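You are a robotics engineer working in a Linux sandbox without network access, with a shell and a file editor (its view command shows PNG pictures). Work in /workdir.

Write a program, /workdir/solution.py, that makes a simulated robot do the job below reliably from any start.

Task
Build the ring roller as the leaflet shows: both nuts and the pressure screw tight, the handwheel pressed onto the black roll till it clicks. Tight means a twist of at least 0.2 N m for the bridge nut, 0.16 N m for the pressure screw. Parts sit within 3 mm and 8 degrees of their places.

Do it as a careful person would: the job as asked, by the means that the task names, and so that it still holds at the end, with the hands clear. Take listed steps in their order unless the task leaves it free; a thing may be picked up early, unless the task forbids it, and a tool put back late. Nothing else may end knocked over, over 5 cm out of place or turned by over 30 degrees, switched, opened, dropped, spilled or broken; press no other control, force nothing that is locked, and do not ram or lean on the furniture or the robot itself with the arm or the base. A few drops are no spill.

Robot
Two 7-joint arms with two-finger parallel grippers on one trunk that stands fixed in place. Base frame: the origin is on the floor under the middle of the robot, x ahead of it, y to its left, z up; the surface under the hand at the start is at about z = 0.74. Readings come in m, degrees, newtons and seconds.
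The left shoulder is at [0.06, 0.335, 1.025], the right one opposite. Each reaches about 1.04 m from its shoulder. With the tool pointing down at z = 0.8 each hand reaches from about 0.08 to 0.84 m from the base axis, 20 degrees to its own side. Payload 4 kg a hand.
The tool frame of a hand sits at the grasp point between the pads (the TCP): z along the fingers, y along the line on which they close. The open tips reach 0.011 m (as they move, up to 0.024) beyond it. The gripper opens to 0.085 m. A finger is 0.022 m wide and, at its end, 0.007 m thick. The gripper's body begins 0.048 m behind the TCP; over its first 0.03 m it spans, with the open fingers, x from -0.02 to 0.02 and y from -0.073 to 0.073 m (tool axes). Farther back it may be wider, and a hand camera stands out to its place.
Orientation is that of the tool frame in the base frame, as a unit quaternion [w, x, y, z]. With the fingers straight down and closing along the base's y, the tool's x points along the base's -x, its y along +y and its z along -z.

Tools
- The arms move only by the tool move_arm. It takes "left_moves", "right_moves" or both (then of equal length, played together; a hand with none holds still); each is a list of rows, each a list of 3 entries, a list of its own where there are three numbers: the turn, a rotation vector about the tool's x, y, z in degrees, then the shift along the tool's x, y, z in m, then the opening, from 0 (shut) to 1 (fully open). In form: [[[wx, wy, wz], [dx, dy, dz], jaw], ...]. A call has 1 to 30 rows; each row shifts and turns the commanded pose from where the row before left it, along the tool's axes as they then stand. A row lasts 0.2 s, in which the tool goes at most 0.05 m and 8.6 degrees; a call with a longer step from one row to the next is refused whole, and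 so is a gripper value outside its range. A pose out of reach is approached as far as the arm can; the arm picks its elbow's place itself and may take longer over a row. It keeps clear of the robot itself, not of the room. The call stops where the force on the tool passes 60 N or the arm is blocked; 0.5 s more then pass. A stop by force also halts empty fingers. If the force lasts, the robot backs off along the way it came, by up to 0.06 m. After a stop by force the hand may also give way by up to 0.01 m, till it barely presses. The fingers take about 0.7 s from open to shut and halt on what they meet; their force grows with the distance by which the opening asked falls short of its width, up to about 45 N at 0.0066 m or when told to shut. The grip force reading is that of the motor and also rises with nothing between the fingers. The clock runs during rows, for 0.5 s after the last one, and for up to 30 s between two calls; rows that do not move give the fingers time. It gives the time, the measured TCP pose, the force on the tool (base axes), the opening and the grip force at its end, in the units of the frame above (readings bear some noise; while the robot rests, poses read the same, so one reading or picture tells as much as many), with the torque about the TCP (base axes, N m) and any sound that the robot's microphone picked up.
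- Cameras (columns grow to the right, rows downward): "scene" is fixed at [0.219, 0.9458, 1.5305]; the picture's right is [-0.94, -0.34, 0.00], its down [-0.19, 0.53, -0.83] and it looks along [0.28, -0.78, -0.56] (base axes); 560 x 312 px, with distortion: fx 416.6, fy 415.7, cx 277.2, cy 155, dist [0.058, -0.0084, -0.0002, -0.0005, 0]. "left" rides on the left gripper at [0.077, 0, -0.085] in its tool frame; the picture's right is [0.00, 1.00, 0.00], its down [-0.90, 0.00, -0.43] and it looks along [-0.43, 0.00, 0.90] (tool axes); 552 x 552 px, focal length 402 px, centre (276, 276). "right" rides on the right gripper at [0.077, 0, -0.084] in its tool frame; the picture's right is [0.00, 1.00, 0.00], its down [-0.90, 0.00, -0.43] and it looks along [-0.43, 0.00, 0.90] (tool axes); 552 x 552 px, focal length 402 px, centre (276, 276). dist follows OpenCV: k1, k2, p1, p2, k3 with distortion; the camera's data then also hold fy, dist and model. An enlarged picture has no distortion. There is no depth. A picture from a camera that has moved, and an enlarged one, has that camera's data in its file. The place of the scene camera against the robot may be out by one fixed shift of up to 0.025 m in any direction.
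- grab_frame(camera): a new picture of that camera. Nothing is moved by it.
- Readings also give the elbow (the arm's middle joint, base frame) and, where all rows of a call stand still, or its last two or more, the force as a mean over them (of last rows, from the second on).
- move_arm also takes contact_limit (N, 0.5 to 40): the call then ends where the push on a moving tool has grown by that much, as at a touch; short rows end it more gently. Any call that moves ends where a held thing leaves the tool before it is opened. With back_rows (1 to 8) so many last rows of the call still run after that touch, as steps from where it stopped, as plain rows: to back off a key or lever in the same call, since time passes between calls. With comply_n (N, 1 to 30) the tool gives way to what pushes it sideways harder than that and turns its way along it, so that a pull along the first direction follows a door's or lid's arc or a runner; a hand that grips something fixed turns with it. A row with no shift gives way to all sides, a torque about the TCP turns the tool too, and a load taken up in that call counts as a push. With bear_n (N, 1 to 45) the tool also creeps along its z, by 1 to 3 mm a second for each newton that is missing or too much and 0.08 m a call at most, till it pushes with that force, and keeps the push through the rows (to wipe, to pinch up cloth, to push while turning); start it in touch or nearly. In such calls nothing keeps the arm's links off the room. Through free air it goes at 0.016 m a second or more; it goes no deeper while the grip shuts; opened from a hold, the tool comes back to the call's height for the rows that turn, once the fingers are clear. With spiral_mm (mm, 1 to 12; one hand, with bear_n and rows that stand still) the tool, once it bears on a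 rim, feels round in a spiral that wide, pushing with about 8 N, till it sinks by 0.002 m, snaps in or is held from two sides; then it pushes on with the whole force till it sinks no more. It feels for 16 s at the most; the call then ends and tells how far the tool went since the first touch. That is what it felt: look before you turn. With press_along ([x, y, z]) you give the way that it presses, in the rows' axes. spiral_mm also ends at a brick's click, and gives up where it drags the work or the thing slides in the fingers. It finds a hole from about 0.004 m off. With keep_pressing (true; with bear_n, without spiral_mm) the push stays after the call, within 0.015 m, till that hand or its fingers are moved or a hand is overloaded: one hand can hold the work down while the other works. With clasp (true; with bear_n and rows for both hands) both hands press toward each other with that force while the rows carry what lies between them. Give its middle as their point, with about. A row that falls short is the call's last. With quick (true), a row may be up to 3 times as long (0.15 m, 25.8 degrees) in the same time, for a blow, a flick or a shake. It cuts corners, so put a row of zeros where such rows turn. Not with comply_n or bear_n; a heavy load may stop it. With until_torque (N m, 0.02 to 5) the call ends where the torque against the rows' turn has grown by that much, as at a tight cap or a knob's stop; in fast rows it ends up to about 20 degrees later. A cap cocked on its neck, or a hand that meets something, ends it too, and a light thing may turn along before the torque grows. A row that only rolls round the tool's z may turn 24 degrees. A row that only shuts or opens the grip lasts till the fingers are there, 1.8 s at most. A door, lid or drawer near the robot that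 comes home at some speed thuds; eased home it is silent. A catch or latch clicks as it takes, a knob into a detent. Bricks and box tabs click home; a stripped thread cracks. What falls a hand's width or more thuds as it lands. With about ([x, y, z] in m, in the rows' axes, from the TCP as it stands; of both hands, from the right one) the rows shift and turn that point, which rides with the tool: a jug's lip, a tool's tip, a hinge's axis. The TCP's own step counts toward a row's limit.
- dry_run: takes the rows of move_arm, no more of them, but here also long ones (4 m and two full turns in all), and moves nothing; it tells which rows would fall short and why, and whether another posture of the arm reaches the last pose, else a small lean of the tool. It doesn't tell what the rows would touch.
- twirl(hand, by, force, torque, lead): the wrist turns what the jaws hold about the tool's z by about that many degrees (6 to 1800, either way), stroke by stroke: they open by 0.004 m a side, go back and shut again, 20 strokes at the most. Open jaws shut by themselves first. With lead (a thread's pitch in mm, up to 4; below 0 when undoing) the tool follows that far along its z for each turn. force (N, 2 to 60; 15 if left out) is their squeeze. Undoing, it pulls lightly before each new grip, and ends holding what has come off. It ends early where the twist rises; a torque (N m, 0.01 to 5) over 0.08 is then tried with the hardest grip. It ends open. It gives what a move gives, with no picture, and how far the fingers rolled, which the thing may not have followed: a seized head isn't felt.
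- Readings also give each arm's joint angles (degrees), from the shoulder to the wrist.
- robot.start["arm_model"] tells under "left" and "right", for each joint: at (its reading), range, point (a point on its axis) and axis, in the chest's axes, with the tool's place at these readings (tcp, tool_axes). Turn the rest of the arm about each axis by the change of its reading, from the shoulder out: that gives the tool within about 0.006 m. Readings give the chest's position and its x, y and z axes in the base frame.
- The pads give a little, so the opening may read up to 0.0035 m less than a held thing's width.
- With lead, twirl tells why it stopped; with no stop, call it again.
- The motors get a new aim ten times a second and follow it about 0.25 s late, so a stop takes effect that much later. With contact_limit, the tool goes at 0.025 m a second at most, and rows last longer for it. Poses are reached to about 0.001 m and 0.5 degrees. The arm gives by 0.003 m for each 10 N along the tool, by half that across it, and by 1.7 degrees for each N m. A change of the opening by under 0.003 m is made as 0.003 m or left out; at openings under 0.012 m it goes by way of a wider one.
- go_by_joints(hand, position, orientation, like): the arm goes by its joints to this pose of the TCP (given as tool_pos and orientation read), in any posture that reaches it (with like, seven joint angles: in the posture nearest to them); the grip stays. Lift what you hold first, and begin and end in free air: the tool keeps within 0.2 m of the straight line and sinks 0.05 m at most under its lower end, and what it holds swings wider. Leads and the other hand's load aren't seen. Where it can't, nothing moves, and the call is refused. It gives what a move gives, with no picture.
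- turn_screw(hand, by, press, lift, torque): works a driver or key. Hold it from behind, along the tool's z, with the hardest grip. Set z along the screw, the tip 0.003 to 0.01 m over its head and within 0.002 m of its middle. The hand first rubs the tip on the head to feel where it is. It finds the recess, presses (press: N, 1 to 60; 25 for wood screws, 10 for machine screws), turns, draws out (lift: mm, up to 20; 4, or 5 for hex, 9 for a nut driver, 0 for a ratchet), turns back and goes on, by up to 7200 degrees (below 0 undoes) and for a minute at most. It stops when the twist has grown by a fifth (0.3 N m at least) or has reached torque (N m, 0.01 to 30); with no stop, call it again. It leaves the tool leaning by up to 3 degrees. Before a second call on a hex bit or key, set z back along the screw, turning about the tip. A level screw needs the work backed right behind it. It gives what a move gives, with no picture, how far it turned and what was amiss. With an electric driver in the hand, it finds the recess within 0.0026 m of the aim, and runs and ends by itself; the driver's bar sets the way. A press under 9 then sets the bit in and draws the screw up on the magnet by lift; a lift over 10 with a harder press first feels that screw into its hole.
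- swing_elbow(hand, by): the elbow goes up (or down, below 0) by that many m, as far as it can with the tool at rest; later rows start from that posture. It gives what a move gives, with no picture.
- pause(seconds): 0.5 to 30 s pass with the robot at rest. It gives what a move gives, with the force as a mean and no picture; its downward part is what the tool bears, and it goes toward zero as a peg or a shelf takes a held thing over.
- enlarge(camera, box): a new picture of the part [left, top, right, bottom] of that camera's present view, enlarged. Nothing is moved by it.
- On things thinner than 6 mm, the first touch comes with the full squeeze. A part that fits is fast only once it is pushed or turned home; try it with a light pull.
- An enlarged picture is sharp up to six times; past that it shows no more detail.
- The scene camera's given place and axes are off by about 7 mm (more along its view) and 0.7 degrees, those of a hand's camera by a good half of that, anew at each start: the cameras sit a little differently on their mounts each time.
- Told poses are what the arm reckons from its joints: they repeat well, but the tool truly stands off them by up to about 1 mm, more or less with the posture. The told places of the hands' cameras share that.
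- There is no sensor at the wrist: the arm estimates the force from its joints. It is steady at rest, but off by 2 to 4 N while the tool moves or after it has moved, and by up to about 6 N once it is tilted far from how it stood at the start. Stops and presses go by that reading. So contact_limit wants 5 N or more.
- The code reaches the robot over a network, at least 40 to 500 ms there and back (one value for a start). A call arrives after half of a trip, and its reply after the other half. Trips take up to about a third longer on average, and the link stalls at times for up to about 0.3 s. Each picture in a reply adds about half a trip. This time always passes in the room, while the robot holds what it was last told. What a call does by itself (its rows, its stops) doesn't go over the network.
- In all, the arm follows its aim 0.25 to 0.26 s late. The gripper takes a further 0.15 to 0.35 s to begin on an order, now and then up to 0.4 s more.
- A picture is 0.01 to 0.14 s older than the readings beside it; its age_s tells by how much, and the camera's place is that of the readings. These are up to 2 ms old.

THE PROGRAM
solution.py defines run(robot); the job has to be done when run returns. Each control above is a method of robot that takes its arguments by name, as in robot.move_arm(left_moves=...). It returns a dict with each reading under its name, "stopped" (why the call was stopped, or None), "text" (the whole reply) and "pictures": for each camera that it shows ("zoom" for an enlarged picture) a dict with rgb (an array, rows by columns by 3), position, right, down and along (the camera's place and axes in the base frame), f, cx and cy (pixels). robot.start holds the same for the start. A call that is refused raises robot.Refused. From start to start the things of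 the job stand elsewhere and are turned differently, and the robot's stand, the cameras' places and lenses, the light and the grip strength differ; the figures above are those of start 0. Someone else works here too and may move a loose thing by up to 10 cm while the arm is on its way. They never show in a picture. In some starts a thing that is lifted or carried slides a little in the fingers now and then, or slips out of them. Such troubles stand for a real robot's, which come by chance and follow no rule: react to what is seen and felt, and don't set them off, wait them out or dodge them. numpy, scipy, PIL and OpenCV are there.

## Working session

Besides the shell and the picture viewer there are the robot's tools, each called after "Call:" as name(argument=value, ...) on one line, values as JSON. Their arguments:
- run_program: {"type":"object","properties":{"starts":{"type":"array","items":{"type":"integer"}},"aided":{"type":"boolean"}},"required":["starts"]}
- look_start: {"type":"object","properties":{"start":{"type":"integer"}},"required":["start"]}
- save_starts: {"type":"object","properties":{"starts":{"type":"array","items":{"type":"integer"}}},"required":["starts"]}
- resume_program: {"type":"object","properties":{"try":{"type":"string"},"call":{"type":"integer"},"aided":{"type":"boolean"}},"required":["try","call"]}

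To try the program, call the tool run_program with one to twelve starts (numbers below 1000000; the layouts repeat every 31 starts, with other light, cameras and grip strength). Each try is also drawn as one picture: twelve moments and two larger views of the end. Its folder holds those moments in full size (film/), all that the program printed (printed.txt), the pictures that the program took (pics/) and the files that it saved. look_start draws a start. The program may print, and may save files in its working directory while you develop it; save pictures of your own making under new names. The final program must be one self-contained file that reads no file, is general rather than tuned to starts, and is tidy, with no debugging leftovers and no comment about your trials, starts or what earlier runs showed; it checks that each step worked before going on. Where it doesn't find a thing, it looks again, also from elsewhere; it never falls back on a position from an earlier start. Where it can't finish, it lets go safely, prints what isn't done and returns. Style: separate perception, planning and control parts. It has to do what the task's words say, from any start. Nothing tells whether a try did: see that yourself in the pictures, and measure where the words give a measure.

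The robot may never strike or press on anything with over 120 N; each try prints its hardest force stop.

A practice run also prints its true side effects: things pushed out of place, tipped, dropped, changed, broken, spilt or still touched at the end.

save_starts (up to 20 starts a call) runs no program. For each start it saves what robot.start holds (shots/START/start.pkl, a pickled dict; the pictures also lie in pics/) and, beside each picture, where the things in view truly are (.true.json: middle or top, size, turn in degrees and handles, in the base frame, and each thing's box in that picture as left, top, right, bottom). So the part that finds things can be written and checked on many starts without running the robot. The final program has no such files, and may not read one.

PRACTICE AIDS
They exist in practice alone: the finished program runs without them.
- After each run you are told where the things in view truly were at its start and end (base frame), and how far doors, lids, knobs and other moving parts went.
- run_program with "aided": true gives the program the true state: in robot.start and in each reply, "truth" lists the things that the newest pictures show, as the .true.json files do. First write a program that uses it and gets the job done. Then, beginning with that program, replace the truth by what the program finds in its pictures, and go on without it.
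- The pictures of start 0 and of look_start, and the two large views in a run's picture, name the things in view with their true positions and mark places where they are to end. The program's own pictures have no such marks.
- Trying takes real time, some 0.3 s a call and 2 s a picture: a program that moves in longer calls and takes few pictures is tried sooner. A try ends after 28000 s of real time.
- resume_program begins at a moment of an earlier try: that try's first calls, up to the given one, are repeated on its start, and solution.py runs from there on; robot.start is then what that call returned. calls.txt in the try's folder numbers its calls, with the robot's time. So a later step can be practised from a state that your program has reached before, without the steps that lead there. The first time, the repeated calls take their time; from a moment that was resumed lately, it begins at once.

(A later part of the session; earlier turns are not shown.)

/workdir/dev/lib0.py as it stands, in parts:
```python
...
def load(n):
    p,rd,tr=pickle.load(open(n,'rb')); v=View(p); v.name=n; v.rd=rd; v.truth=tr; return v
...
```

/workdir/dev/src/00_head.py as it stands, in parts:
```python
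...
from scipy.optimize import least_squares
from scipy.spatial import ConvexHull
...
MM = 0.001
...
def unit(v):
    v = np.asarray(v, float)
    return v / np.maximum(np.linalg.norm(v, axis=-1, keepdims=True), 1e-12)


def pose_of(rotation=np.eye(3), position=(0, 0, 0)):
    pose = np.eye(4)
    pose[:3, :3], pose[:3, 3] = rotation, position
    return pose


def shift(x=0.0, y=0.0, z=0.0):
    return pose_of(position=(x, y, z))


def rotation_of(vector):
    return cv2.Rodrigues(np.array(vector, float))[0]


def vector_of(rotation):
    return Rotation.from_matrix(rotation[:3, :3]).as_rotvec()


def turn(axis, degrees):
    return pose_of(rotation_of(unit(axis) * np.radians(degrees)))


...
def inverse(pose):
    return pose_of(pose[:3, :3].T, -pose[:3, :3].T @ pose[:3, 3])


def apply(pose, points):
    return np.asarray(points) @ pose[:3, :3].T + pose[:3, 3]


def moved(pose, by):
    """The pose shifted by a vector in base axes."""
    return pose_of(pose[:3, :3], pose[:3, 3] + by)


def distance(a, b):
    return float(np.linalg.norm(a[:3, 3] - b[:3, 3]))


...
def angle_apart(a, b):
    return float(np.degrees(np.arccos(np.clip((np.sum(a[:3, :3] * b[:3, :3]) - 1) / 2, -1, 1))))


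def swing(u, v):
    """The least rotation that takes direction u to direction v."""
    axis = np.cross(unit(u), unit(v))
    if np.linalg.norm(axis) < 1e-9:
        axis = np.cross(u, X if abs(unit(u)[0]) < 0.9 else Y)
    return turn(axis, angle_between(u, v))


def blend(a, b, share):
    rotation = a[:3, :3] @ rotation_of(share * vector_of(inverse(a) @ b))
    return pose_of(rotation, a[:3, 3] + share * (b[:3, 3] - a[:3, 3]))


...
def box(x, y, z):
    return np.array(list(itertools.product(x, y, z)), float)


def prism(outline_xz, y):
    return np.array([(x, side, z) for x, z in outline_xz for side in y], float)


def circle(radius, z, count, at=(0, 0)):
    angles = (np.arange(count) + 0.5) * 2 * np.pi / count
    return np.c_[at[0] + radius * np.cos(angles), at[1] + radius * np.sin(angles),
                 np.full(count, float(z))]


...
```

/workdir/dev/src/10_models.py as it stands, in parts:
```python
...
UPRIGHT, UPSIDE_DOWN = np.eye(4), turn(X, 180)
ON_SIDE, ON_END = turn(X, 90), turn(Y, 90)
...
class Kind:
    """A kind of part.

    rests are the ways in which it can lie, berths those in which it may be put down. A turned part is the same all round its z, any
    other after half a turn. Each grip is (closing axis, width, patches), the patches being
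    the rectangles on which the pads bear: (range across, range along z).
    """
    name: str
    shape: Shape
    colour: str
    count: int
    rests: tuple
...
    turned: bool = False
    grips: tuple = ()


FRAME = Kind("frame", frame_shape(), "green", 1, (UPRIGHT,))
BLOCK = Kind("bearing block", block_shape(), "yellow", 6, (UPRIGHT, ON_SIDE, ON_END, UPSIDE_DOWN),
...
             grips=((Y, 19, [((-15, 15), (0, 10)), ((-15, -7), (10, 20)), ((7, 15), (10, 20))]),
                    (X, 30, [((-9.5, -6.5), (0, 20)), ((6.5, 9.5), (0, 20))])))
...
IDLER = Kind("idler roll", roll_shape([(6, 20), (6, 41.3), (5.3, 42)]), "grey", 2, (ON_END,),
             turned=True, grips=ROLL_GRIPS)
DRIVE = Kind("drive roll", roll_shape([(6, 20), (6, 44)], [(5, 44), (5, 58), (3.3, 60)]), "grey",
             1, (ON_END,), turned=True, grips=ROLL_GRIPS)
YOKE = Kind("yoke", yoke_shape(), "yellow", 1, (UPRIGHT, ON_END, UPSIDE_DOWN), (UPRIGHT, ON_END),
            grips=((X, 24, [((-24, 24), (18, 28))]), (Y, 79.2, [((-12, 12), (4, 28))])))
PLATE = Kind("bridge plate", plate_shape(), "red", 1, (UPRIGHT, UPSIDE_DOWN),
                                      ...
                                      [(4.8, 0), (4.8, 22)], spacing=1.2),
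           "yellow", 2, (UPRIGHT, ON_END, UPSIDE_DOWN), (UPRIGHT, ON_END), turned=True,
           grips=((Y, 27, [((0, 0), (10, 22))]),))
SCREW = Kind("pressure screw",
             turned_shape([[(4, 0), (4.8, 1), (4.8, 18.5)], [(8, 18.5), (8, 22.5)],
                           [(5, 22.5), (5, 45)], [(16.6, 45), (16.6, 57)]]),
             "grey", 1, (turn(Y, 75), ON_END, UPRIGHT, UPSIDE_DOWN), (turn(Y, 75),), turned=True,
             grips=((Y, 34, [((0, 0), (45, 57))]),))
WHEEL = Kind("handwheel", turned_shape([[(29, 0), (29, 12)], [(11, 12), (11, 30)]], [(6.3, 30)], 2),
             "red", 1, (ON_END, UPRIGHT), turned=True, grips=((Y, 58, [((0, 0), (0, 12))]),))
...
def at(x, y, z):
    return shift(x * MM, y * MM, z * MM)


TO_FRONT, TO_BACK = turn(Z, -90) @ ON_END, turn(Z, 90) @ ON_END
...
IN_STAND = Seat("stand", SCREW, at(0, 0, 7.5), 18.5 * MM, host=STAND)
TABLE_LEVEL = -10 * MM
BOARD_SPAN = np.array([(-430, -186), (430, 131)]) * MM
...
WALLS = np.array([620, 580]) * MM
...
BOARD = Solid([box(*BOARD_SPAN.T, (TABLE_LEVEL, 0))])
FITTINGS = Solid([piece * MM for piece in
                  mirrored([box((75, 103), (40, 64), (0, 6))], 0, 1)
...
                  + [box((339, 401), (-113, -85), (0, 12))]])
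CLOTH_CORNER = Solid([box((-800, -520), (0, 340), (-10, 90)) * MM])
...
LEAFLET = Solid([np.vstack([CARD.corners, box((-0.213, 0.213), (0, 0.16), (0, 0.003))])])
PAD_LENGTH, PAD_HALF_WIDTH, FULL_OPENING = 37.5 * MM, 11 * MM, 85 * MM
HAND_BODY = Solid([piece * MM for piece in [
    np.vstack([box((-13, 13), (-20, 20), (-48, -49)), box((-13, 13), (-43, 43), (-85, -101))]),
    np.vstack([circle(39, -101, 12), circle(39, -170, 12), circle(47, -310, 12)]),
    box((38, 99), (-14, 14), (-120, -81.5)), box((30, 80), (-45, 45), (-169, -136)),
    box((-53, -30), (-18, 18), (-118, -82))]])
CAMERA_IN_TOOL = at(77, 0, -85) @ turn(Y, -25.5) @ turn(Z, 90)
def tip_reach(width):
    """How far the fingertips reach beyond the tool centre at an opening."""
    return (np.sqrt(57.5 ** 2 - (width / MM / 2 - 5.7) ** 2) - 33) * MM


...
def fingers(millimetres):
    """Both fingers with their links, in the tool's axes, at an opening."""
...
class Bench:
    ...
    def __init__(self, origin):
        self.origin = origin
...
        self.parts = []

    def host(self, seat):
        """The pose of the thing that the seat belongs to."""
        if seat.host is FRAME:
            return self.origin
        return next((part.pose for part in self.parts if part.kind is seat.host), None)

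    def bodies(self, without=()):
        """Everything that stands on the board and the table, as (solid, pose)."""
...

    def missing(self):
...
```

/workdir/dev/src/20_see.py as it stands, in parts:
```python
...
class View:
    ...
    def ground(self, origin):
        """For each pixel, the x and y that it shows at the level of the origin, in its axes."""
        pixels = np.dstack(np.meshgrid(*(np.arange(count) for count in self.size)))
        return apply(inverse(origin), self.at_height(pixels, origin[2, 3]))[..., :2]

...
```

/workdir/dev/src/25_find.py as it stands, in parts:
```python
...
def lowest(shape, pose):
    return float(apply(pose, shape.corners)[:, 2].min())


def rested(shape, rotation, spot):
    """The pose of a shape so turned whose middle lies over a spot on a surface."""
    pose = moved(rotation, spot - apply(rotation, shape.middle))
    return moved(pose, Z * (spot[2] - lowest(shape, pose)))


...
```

View /workdir/dev/m1.png

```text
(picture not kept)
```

```bash
cd /workdir; cat > dev/src/30_plan.py <<'E'


# ======================================================================================
# Planning
# ======================================================================================

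UPPER_ARM, FOREARM, HAND_LENGTH = 0.4208, 0.3143, 0.3095
JOINT_LIMITS = np.radians([(-160, 160), (-120, 120), (-155, 155), (14, 141), (-155, 155),
                           (-114, 114), (-152, 152)])
TIGHT, ROOMY, WIDE = 1.5 * MM, 4.5 * MM, 12 * MM
FINGER_GAPS = np.array([8, 5.5, 3.5]) * MM
LOOK_BACK = 70 * MM
REGRIP_COST = 12.0
DOWN = turn(X, 180)


class Arm:
    """An arm's kinematics."""

    def __init__(self, model, chest):
        self.at = np.radians(model["at"])
        self.points = apply(chest, model["point"])
        self.axes = unit(model["axis"]) @ chest[:3, :3].T
        self.tool = chest @ pose_of(np.transpose(model["tool_axes"]), model["tcp"])
        self.shoulder = np.r_[self.points[0, :2], self.points[1, 2]]

    def chain(self, joints):
        """The tool's pose, and a point on each joint and its axis."""
        link, points, axes = np.eye(4), [], []
        for point, axis, angle in zip(self.points, self.axes, joints - self.at):
            points.append(link[:3, :3] @ point + link[:3, 3])
            axes.append(link[:3, :3] @ axis)
            rotation = cv2.Rodrigues(axis * angle)[0]
            link = link @ pose_of(rotation, point - rotation @ point)
        return link @ self.tool, np.array(points), np.array(axes)

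    def skeleton(self, joints):
        """Points along the upper arm, the forearm and the hand."""
        tool, points, _ = self.chain(joints)
        bends = [points[1], points[3], points[5], tool[:3, 3]]
        return np.vstack([np.linspace(a, b, 6)[1:] for a, b in zip(bends, bends[1:])])

    def track(self, joints, tools):
        """The joint angles along a path of the tool, or None if the arm can't follow it."""
        low, high = np.minimum(JOINT_LIMITS[:, 0], joints), np.maximum(JOINT_LIMITS[:, 1], joints)
        track = []
        for goal in tools:
            for _ in range(3):
                tool, points, axes = self.chain(joints)
                miss = np.r_[vector_of(goal @ inverse(tool)), goal[:3, 3] - tool[:3, 3]]
                rates = np.r_[axes.T, np.cross(axes, tool[:3, 3] - points).T]
                joints = joints + rates.T @ np.linalg.solve(rates @ rates.T + 1e-5 * np.eye(6), miss)
            if np.abs(miss).max() > 0.004 or (joints < low - 0.03).any() or (joints > high + 0.03).any():
                return None
            track.append(joints)
        return track

    def strain(self, tools):
        """A cost for each tool pose, with the elbow up: infinite where the arm can't take it."""
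        ahead, camera = tools[..., :3, 2], tools[..., :3, 0]
        out = tools[..., :3, 3] - HAND_LENGTH * ahead - self.shoulder
        span = np.linalg.norm(out, axis=-1, keepdims=True)
        side = unit(np.cross(Z, out))
        along = (UPPER_ARM ** 2 - FOREARM ** 2 + span ** 2) / (2 * span)
        rise = np.sqrt(np.maximum(UPPER_ARM ** 2 - along ** 2, 0))
        forearm = unit((span - along) * out / span - rise * np.cross(out / span, side))
        bend = np.sum(forearm * ahead, -1, keepdims=True)
        side = side - np.sum(side * ahead, -1, keepdims=True) * (forearm + ahead) / (1.001 + bend)
        twist = np.abs(np.degrees(np.arctan2(np.sum(camera * side, -1),
                                             np.sum(camera * np.cross(ahead, side), -1))))
        span, bend = span[..., 0], np.degrees(np.arccos(np.clip(bend[..., 0], -1, 1)))
        cost = (np.maximum(span - 0.69, 0) / 0.012 + np.maximum(0.36 - span, 0) / 0.025
                + np.maximum(twist - 90, 0) / 15 + np.maximum(bend - 95, 0) / 5)
        fine = ((span < 0.724) & (np.hypot(out[..., 0], out[..., 1]) > 0.26) & (twist < 142)
                & (bend < 108))
        return np.where(fine, cost, np.inf)


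@functools.cache
def skin(solid, spacing):
    """Points all over a solid's surface, its corners among them."""
    points = []
    for piece in solid.pieces:
        for triangle in piece[ConvexHull(piece).simplices]:
            count = int(2 * np.linalg.norm(triangle - np.roll(triangle, 1, 0), axis=1).max() / spacing) + 1
            shares = np.argwhere(np.add.outer(np.arange(count + 1), np.arange(count + 1)) <= count)
            points.append(triangle[0] + shares / count @ (triangle[1:] - triangle[0]))
    points = np.vstack(points)
    points = points[np.unique(np.round(points / spacing) + 0.0, axis=0, return_index=True)[1]]
    points = np.vstack(solid.pieces + [points])
    return points[solid.gap(points) > -MM].astype(np.float32)


def finger_skin(opening):
    return skin(fingers(int(round(min(opening, FULL_OPENING) / MM))), 7 * MM)


@functools.lru_cache(maxsize=400)
def relief(solid, pose_bytes, margin):
    """The heights of a solid's top, grown by a margin, as (window of the map, heights)."""
    pose, patches = np.frombuffer(pose_bytes).reshape(4, 4), []
    for piece, faces in zip(solid.pieces, solid.faces):
        corners = apply(pose, piece)
        low, high = (np.clip(np.round((end - Terrain.CORNER) / MM), 0, Terrain.CELLS - 1).astype(int)
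                     for end in (corners.min(0)[:2] - margin, corners.max(0)[:2] + margin))
        x, y = (Terrain.CORNER[k] + MM * np.arange(low[k], high[k] + 1) for k in (0, 1))
        top = np.full((len(x), len(y)), corners[:, 2].max() + margin)
        bottom = np.full_like(top, -1)
        for normal, offset in zip(faces[:, :3] @ pose[:3, :3].T, faces[:, 3]):
            room = np.subtract.outer(margin - offset + normal @ pose[:3, 3] - normal[0] * x, normal[1] * y)
            if normal[2] >= 0:
                top = np.minimum(top, room / max(normal[2], 1e-6))
            else:
                bottom = np.maximum(bottom, room / min(normal[2], -1e-6))
        patches.append((np.s_[low[0]:high[0] + 1, low[1]:high[1] + 1],
                        np.where(top >= bottom, top, -1).astype(np.float32)))
    return patches


class Terrain:
    """The heights of all that is on the bench, to the millimetre, for keeping clear of it."""
    CORNER, CELLS = np.array([-0.85, -0.4]), np.array([1500, 1000])

    def __init__(self, bench, without=()):
        self.back = inverse(bench.origin)
        self.bodies = [(BOARD, bench.origin)] + bench.bodies(without)
        self._maps = {}

    def heights(self, margin):
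        if margin not in self._maps:
            heights = np.full(self.CELLS, TABLE_LEVEL + margin, np.float32)
            for solid, pose in self.bodies:
                for window, top in relief(solid, (self.back @ pose).tobytes(), margin):
                    np.maximum(heights[window], top, out=heights[window])
            right, behind = ((WALLS - 0.03 - self.CORNER) / MM).astype(int)
            heights[right:], heights[:, behind:] = 9, 9
            self._maps[margin] = heights
        return self._maps[margin]

    def clear(self, poses, points, margin):
        """For each pose, whether the points that ride with it keep the margin."""
        poses = (self.back @ np.reshape(poses, (-1, 4, 4))).astype(np.float32)
        heights, clear = self.heights(margin), [np.zeros(0, bool)]
        for start in range(0, len(poses), 500):
            batch = poses[start:start + 500]
            spots = batch[:, :3, :3] @ np.asarray(points, np.float32).T + batch[:, :3, 3:]
            i, j = (np.clip(((spots[:, k] - float(self.CORNER[k])) * 1000 + 0.5).astype(np.int32),
                            0, self.CELLS[k] - 1) for k in (0, 1))
            clear.append((spots[:, 2] > heights[i, j]).all(1))
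        return np.concatenate(clear)

    def fits_hand(self, tools, width, gap=FINGER_GAPS[-1], margin=TIGHT):
        """For each tool pose, whether the hand has room to shut on and let go of that width."""
        tools = np.reshape(tools, (-1, 4, 4))
        fits = np.ones(len(tools), bool)
        for points, room in ((finger_skin(width), margin), (skin(HAND_BODY, 16 * MM), 8 * MM),
                             (finger_skin(width + 2 * gap), margin)):
            fits[fits] = self.clear(tools[fits], points, room)
        return fits

    def opening_for(self, tool, width):
        """The widest of the usual openings round a part that the hand has room for."""
        gap = next((gap for gap in FINGER_GAPS if self.fits_hand(tool, width, gap, ROOMY / 2)[0]),
                   FINGER_GAPS[-1])
        return min(width + 2 * gap, FULL_OPENING)

    def fits_arm(self, skeleton):
        local = apply(self.back, skeleton[:-4])
        return bool((local[:, :2] < WALLS - 0.09).all()
                    and self.clear(np.eye(4), skeleton[:-4] - 0.09 * Z, WIDE)[0])


@dataclasses.dataclass
class Grasps:
    """Ways to hold a part: the tool's poses in its axes, the widths, and how poor each is."""
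    poses: np.ndarray
    widths: np.ndarray
    costs: np.ndarray


@functools.cache
def grasps_of(kind):
    """All grasps in which the pads cover enough of the part's gripping faces."""
    found = []
    for closing, width, patches in kind.grips:
        across = np.abs(np.cross(closing, Z))
        spots = MM * np.array([u * across + z * Z for (u0, u1), (z0, z1) in patches
                               for u in np.arange(u0, u1 + 0.1) for z in np.arange(z0, z1 + 0.1)])
        middle, inset = spots.mean(0), (2.5 if kind.turned else 1.0) * MM
        for angle, sign in itertools.product(range(0, 360, 10), (1, -1)):
            ahead = apply(turn(closing, angle), -Z)
            axes = np.array([np.cross(sign * closing, ahead), sign * closing, ahead])
            local = (spots - middle) @ axes.T
            for aside, past in MM * np.array(list(itertools.product((0, -6, 6), (0, 2, 4, 6, 9)))):
                inward = np.minimum(past - local[:, 2], PAD_HALF_WIDTH - np.abs(local[:, 0] - aside))
                held = inward >= inset
                spread = np.sqrt(local[held].var(0).sum()) if held.any() else 0
                if spread > 1.7 * MM:
                    position = middle + aside * axes[0] + (past - tip_reach(width * MM)) * ahead
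                    cost = (8 * MM / spread + 8 * MM / inward[held].mean() + abs(aside) / (8 * MM)
                            + np.linalg.norm(local[held].mean(0)) / (6 * MM))
                    found.append((pose_of(axes.T, position), width * MM, cost))
    poses, widths, costs = (np.array(column) for column in zip(*found))
    return Grasps(poses, widths, costs - costs.min())


def alike(kind, pose, step=10):
    """The poses in which a part looks and fits just as in this one."""
    if kind.turned:
        up = pose[2, :3]
        pose = pose @ turn(Z, np.degrees(np.arctan2(up[1], up[0])) * (np.hypot(*up[:2]) > 0.01))
    poses = [pose @ turn(Z, spin) for spin in range(0, 360, step if kind.turned else 180)]
    return np.array(poses + [other @ turn(Y, 180) for other in poses if kind is IDLER])


@dataclasses.dataclass
class Goal:
    """A pose to take a part to: a seat, or a place to put it down and take a new grip."""
    pose: np.ndarray
    seat: Seat = None
    costs: np.ndarray = None
    tools: np.ndarray = None


def holds(kind, grasps, pose, arms, terrain=None, seat=None):
    """For each arm and grasp, the cost and the tool pose of holding a part in that pose.

    Without a terrain, the part is taken to lie on open, level ground.
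    """
    tools = alike(kind, pose, 10 if terrain else 30)[:, None] @ grasps.poses
    tilts = np.degrees(np.arccos(np.clip(-tools[..., 2, 2], -1, 1)))
    variant, grasp = np.nonzero(tilts < 63)
    tried, tilts = tools[variant, grasp], tilts[variant, grasp]
    shifts = [np.eye(4), shift(z=seat.depth + 0.03 if seat else 0.03)]
    if seat and seat.pitch:
        shifts += [pose @ turn(Z, angle) @ inverse(pose) for angle in (-25, 25)]
    strains = np.array([np.max([arm.strain(by @ tried) for by in shifts]
                               + [arm.strain(tried @ shift(z=-LOOK_BACK * (not seat)))], 0)
                        for arm in arms])
    strains += (tilts / 22) ** 2
    if seat and seat.pitch:
        strains += np.where(tilts > 3, 2 * REGRIP_COST + tilts / 2, 0)
    for width in np.unique(grasps.widths):
        rows = np.flatnonzero((grasps.widths[grasp] == width) & np.isfinite(strains).any(0))
        if terrain:
            fits = terrain.fits_hand(tried[rows], width)
            cramped = ~terrain.fits_hand(tried[rows[fits]], width, FINGER_GAPS[1], ROOMY)
            strains[:, rows[fits][cramped]] += 1.5
        else:
            corners = np.vstack([fingers(int(width / MM)).corners, HAND_BODY.corners + 6 * MM * Z])
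            depth = (tried[rows, 2, :3] @ corners.T).min(1) + tried[rows, 2, 3]
            fits = depth > lowest(kind.shape, pose) + TIGHT
        strains[:, rows[~fits]] = np.inf
    costs = np.full((len(arms),) + tools.shape[:2], np.inf)
    costs[:, variant, grasp] = strains
    return costs.min(1), tools[costs.argmin(1), np.arange(len(grasps.poses))]


def berths(kind, bench, terrain):
    """The free places where a part can be put down for a new grip."""
    if kind in (IDLER, DRIVE, WHEEL):
        cradles = ([at(370, -105, 29) @ TO_BACK] if kind is WHEEL
                   else [at(x, 58, 24) @ way for x in CRADLES for way in (TO_FRONT, TO_BACK)])
        return [Goal(bench.origin @ place) for place in cradles
                if terrain.clear(bench.origin @ place, [(0, 0, 0.005)], TIGHT)[0]]
    room = kind.shape.radius + 0.025
    pad = np.vstack([circle(radius, 3 * MM, 40) for radius in np.arange(0, room, 0.008)])
    spots = np.array([bench.origin @ shift(x, y) for x in np.arange(-0.36, 0.37, 0.03)
                      for y in np.arange(BOARD_SPAN[0, 1] + room - 0.01, BOARD_SPAN[1, 1] - room, 0.02)])
    before_frame, chosen = apply(bench.origin, (0, -0.13, 0)), []
    for spot in sorted(spots[terrain.clear(spots, pad, TIGHT)],
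                       key=lambda spot: np.linalg.norm(spot[:3, 3] - before_frame)):
        if len(chosen) < 5 and all(distance(spot, other) > 0.11 for other in chosen):
            chosen.append(spot)
    goals = [Goal(rested(kind.shape, pose_of(spot[:3, :3]) @ turn(Z, yaw) @ rest, spot[:3, 3]))
             for spot in chosen for rest in kind.berths
             for yaw in range(0, 360 if rest is not UPRIGHT else 1 if kind.turned else 180, 45)]
    if kind is SCREW and bench.host(IN_STAND) is not None:
        goals.append(Goal(bench.host(IN_STAND) @ IN_STAND.place, IN_STAND))
    return goals


@dataclasses.dataclass
class Leg:
    """One carry of a part: which arm, where it grips and how wide, and where the part goes."""
    cost: float
    arm: int
    tool: np.ndarray
    width: float
    goal: Goal
    end: np.ndarray


def first_leg(part, seat, bench, arms, dislikes):
    """The first carry on the cheapest way of a part into a seat; None if there is no way.

    dislikes are tool poses that have gone badly, and are avoided if possible.
    """
    kind, grasps, terrain = part.kind, grasps_of(part.kind), Terrain(bench, [part])
    pick_costs, picks = holds(kind, grasps, part.pose, arms, terrain)
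    for other in dislikes:
        pick_costs = pick_costs + 4 * (np.sum(picks[..., :3, :3] * other[:3, :3], (2, 3)) > 2.9)
    goals = [Goal(bench.host(seat) @ seat.place, seat)]
    goals[0].costs, goals[0].tools = holds(kind, grasps, goals[0].pose, arms, terrain, seat)
    if (pick_costs + grasps.costs + goals[0].costs).min() > REGRIP_COST + 2:
        for goal in berths(kind, bench, terrain):
            goal.costs = holds(kind, grasps, goal.pose, arms)[0]
            goals.append(goal)
    while True:
        costs = np.array([goal.costs for goal in goals])
        to_go = np.r_[0, np.full(len(goals) - 1, np.inf)]
        for _ in range(3):
            onward = (costs + to_go[:, None, None]).min(0) + grasps.costs
            to_go[1:] = (costs[1:] + onward).min((1, 2), initial=np.inf) + REGRIP_COST
        totals = pick_costs + grasps.costs + costs + to_go[:, None, None]
        index, arm, grasp = np.unravel_index(totals.argmin(), totals.shape)
        goal = goals[index]
        if np.isinf(totals.min()):
            return None
        if goal.tools is not None:
            return Leg(totals.min(), arm, picks[arm, grasp], grasps.widths[grasp], goal,
                       goal.tools[arm, grasp])
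        goal.costs, goal.tools = holds(kind, grasps, goal.pose, arms, terrain, goal.seat)


def place_to_let_go(part, grip, width, bench, arm):
    """Where a part can be put down as it is now held: (goal, tool pose), or None."""
    terrain = Terrain(bench, [part])
    grasp = Grasps(inverse(grip)[None], np.array([width]), np.zeros(1))
    options = [(holds(part.kind, grasp, goal.pose, [arm], terrain, goal.seat), goal)
               for goal in berths(part.kind, bench, terrain)]
    options = [(costs.item() + 3 * (goal.pose[2, 2] < 0.9), goal, tools[0, 0])
               for (costs, tools), goal in options if np.isfinite(costs.item())]
    return min(options, key=lambda option: option[0])[1:] if options else None


def straight(start, end, step=0.04):
    """The poses, a row apart, along the straight way from start to end."""
    count = int(max(distance(start, end) / step, angle_apart(start, end) / 8)) + 1
    return [blend(start, end, (k + 1) / count) for k in range(count)]


def sweep(start, end, long_way, bulge):
    """The poses, a row apart, of a move in which the wrist goes straight but for a bulge,
    while the tool tilts the short way and rolls the short or the long way."""
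    tilt = swing(start[:3, 2], end[:3, 2])
    roll = vector_of(inverse(tilt @ start) @ end)[2]
    roll, tilt = roll - long_way * np.copysign(2 * np.pi, roll), vector_of(tilt)
    back = HAND_LENGTH * np.array([1, 1, 0])
    first, last = (pose[:3, 3] - back * pose[:3, 2] for pose in (start, end))

    def pose_at(share):
        rotation = rotation_of(share * tilt) @ start[:3, :3] @ rotation_of(share * roll * Z)
        return pose_of(rotation, first + share * (last - first) + back * rotation[:, 2]
                       + np.sin(np.pi * share) * bulge)

    probe = [pose_at(share) for share in np.linspace(0, 1, 9)]
    count = int(8 * max(max(distance(a, b) / 0.042, angle_apart(a, b) / 8)
                        for a, b in zip(probe, probe[1:]))) + 1
    return [pose_at((k + 1) / count) for k in range(count)]


def plan_path(arm, joints, start, end, points, terrain, other_arm):
    """A way for the tool, up, over and down, on which the points that ride with it and the
    arm keep clear of the bench and of the other arm's skeleton; None if there is none."""
    level = -terrain.back[2, 3]
    outward = unit((start[:3, 3] + end[:3, 3] - 2 * arm.shoulder) * (1, 1, 0))
    bulges = (0 * Z, -0.1 * terrain.back[1, :3], 0.1 * outward, 0.2 * outward)
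    tops = sorted({max(level + height, min(start[2, 3], end[2, 3]))
                   for height in (0, 0.06, 0.09, 0.12, 0.15, 0.18, 0.22, 0.27, 0.33)})
    for bulge, long_way in itertools.product(bulges, (False, True)):
        for top in tops:
            up, over = (moved(pose, Z * max(top - pose[2, 3], 0)) for pose in (start, end))
            middle = [up] + sweep(up, over, long_way, bulge)
            halves = [moved(a, (b[:3, 3] - a[:3, 3]) / 2) for a, b in zip(middle, middle[1:])]
            if not terrain.clear(middle + halves, points, WIDE).all():
                continue
            path = middle[1:]
            if distance(start, up) > 0:
                path = straight(start, up) + [up] + path
            if distance(over, end) > 0:
                path = path + [over] + straight(over, end)
            track = arm.track(joints, path)
            skeletons = [arm.skeleton(step) for step in track or []]
            if track and all(terrain.fits_arm(skeleton) and cdist(skeleton, other_arm).min() > 0.17
                             for skeleton in skeletons[2:]):
                return path
            break
    return None


@functools.cache
def hand_attitudes():
    return np.array([turn(Z, heading) @ turn(Y, lean) @ turn(Z, roll - heading) @ DOWN
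                     for lean in (0, 18, 36, 52) for heading in range(0, 360 if lean else 1, 30)
                     for roll in range(0, 360, 30)])


def viewpoints(arm, tool, target, ranges, towards, terrain):
    """Tool poses from which the camera has a target in free view, and their costs.

    The camera is to look about in the direction towards, from the first of the ranges.
    """
    cameras = hand_attitudes() @ CAMERA_IN_TOOL
    sights = cameras[:, :3, :3] @ unit((0, -0.25, 1))
    askew = np.degrees(np.arccos(np.clip(sights @ unit(towards), -1, 1)))
    tools, costs = np.tile(hand_attitudes(), (len(ranges), 1, 1, 1)), []
    for k, reach in enumerate(ranges):
        tools[k, :, :3, 3] = target - reach * sights - cameras[:, :3, 3]
        costs.append(arm.strain(tools[k]) + (askew / 18) ** 2 + 1.5 * k)
    tools, costs = tools.reshape(-1, 4, 4), np.concatenate(costs)
    costs += np.arccos(np.clip((np.sum(tools[:, :3, :3] * tool[:3, :3], (1, 2)) - 1) / 2, -1, 1))
    costs += 3 * np.linalg.norm(tools[:, :3, 3] - tool[:3, 3], axis=1)
    usable = np.isfinite(costs)
    usable[usable] = terrain.clear(tools[usable] @ shift(z=0.02), whole_hand(FULL_OPENING), WIDE)
    return tools[usable], costs[usable]


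def whole_hand(opening):
    return np.vstack([finger_skin(opening), skin(HAND_BODY, 16 * MM)])


def resting_places(arm, other, bench):
    """Tool poses in which an arm is out of the other's way and off the walls, best first."""
    side = np.sign(arm.shoulder[1])
    places = []
    for heading in side * np.arange(-30, 101, 10):
        pose = shift(*arm.shoulder[:2], bench.origin[2, 3] + 0.3) @ turn(Z, heading) @ shift(0.34) @ DOWN
        local = apply(inverse(bench.origin), pose[:3, 3])
        if (local[:2] < WALLS - 0.19).all():
            lane = np.linspace(other.shoulder, bench.origin[:3, 3], 12)
            room = min(np.linalg.norm((lane - pose[:3, 3])[:, :2], axis=1).min(), 0.5)
            places.append((abs(heading) / 2000 - room, len(places), pose))
    return [pose for _, _, pose in sorted(places)]
E
sed -i 's/^from scipy.spatial import ConvexHull/from scipy.spatial import ConvexHull\nfrom scipy.spatial.distance import cdist/' dev/src/00_head.py
python3 - <<'E'
p='/workdir/dev/src/10_models.py';s=open(p).read()
s=s.replace('''    rests are the ways in which it can lie. A turned''','''    rests are the ways in which it can lie, berths those in which it may be put down. A turned''')
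s=s.replace('''    turned: bool = False
    grips''','''    berths: tuple = (UPRIGHT,)
    turned: bool = False
    grips''')
s=s.replace('''(UPRIGHT, ON_SIDE, ON_END, UPSIDE_DOWN),
             grips''','''(UPRIGHT, ON_SIDE, ON_END, UPSIDE_DOWN),
             berths=(UPRIGHT, ON_SIDE, ON_END),
             grips''')
s=s.replace('''(UPRIGHT, ON_END, UPSIDE_DOWN),
            grips''','''(UPRIGHT, ON_END, UPSIDE_DOWN), (UPRIGHT, ON_END),
            grips''')
s=s.replace('''(UPRIGHT, ON_END, UPSIDE_DOWN), turned=True,''','''(UPRIGHT, ON_END, UPSIDE_DOWN), (UPRIGHT, ON_END), turned=True,''')
s=s.replace('''(turn(Y, 75), ON_END, UPRIGHT, UPSIDE_DOWN), turned=True,''','''(turn(Y, 75), ON_END, UPRIGHT, UPSIDE_DOWN), (turn(Y, 75),), turned=True,''')
s=s.replace('''                  + [box((x - 16, x + 16), (y - 5, y + 5), (0, 26))
                     for x in CRADLES for y in (26, 90)]
                  + [box((339, 401), (-113, -85), (0, 12))]])''','''                  + [prism([(x, 0), (x + 16 * side, 0), (x + 16 * side, 26), (x + 10 * side, 26),
                            (x, 15)], (y - 5, y + 5))
                     for x in CRADLES for y in (26, 90) for side in (-1, 1)]
                  + [box((339, 401), (-113, -85), (0, 12))]])''')
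s=s.replace("        self.leaflet = None\n","        self.leaflet = origin @ shift(0, 0.1, TABLE_LEVEL)\n")
s=s.replace('''        bodies = [(solid, self.origin) for solid in (FRAME.shape, FITTINGS, CLOTH_CORNER)]
        if self.leaflet is not None:
            bodies.append((LEAFLET, self.leaflet))
        return bodies + [(part.kind.shape, part.pose) for part in self.parts if part not in without]
''','''        return ([(solid, self.origin) for solid in (FRAME.shape, FITTINGS, CLOTH_CORNER)]
                + [(LEAFLET, self.leaflet)]
                + [(part.kind.shape, part.pose) for part in self.parts if part not in without])
''')
open(p,'w').write(s)
E
python3 - <<'E'
import json,collections
c=collections.Counter()
for s in range(31):
    th={}
    for cam in ['scene','left','right']:
        for t in json.load(open(f'/workdir/shots/{s}/pics/000_{cam}.true.json'))['things']: th[(t['name'],tuple(t['centre']))]=t
    n=collections.Counter(t['name'] for t in th.values())
    print(s,len(th),[ (t['centre'],t['yaw'],t['tilt']) for t in th.values() if t['name']=='pressure screw'])
E
```

```text
0 16 []
1 16 [([0.602, -0.325, 0.762], 139.0, 75)]
2 16 [([0.728, -0.298, 0.758], -77.0, 92)]
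3 16 [([0.613, -0.418, 0.757], 4.0, 62)]
4 16 [([0.71, -0.628, 0.752], 16.0, 75)]
5 16 [([0.501, -0.298, 0.762], 11.0, 75)]
6 16 [([0.577, -0.405, 0.762], -170.0, 75)]
7 16 [([0.612, -0.569, 0.758], -168.0, 92)]
8 16 [([0.406, -0.501, 0.766], 0.0, 86)]
9 16 [([0.646, -0.599, 0.762], 160.0, 75)]
10 16 [([0.604, -0.171, 0.762], 16.0, 75)]
11 16 [([0.791, 0.098, 0.758], -61.0, 92)]
12 16 [([0.54, -0.289, 0.762], -24.0, 75)]
13 16 [([0.452, -0.492, 0.762], -64.0, 75)]
14 16 [([0.944, 0.295, 0.752], -151.0, 75)]
15 16 [([0.808, -0.428, 0.752], 136.0, 75)]
16 16 []
17 16 [([0.673, -0.458, 0.756], 23.0, 87)]
18 16 [([0.569, -0.358, 0.762], 2.0, 75)]
19 16 [([0.54, -0.13, 0.762], 93.0, 75)]
20 16 [([0.131, -0.764, 0.757], -98.0, 62)]
21 16 [([0.431, -0.247, 0.762], -10.0, 75)]
22 16 [([0.522, -0.227, 0.762], 96.0, 75)]
23 16 [([0.169, -0.857, 0.758], -78.0, 92)]
24 16 [([0.59, -0.571, 0.758], -24.0, 92)]
25 16 [([0.222, -0.594, 0.762], -8.0, 75)]
26 16 [([0.547, -0.337, 0.762], 171.0, 75)]
27 16 [([0.451, -0.555, 0.761], -110.0, 70)]
28 16 [([0.001, -0.749, 0.757], 146.0, 62)]
29 16 [([0.493, -0.421, 0.762], -95.0, 75)]
30 16 [([0.612, -0.418, 0.762], -10.0, 75)]
```

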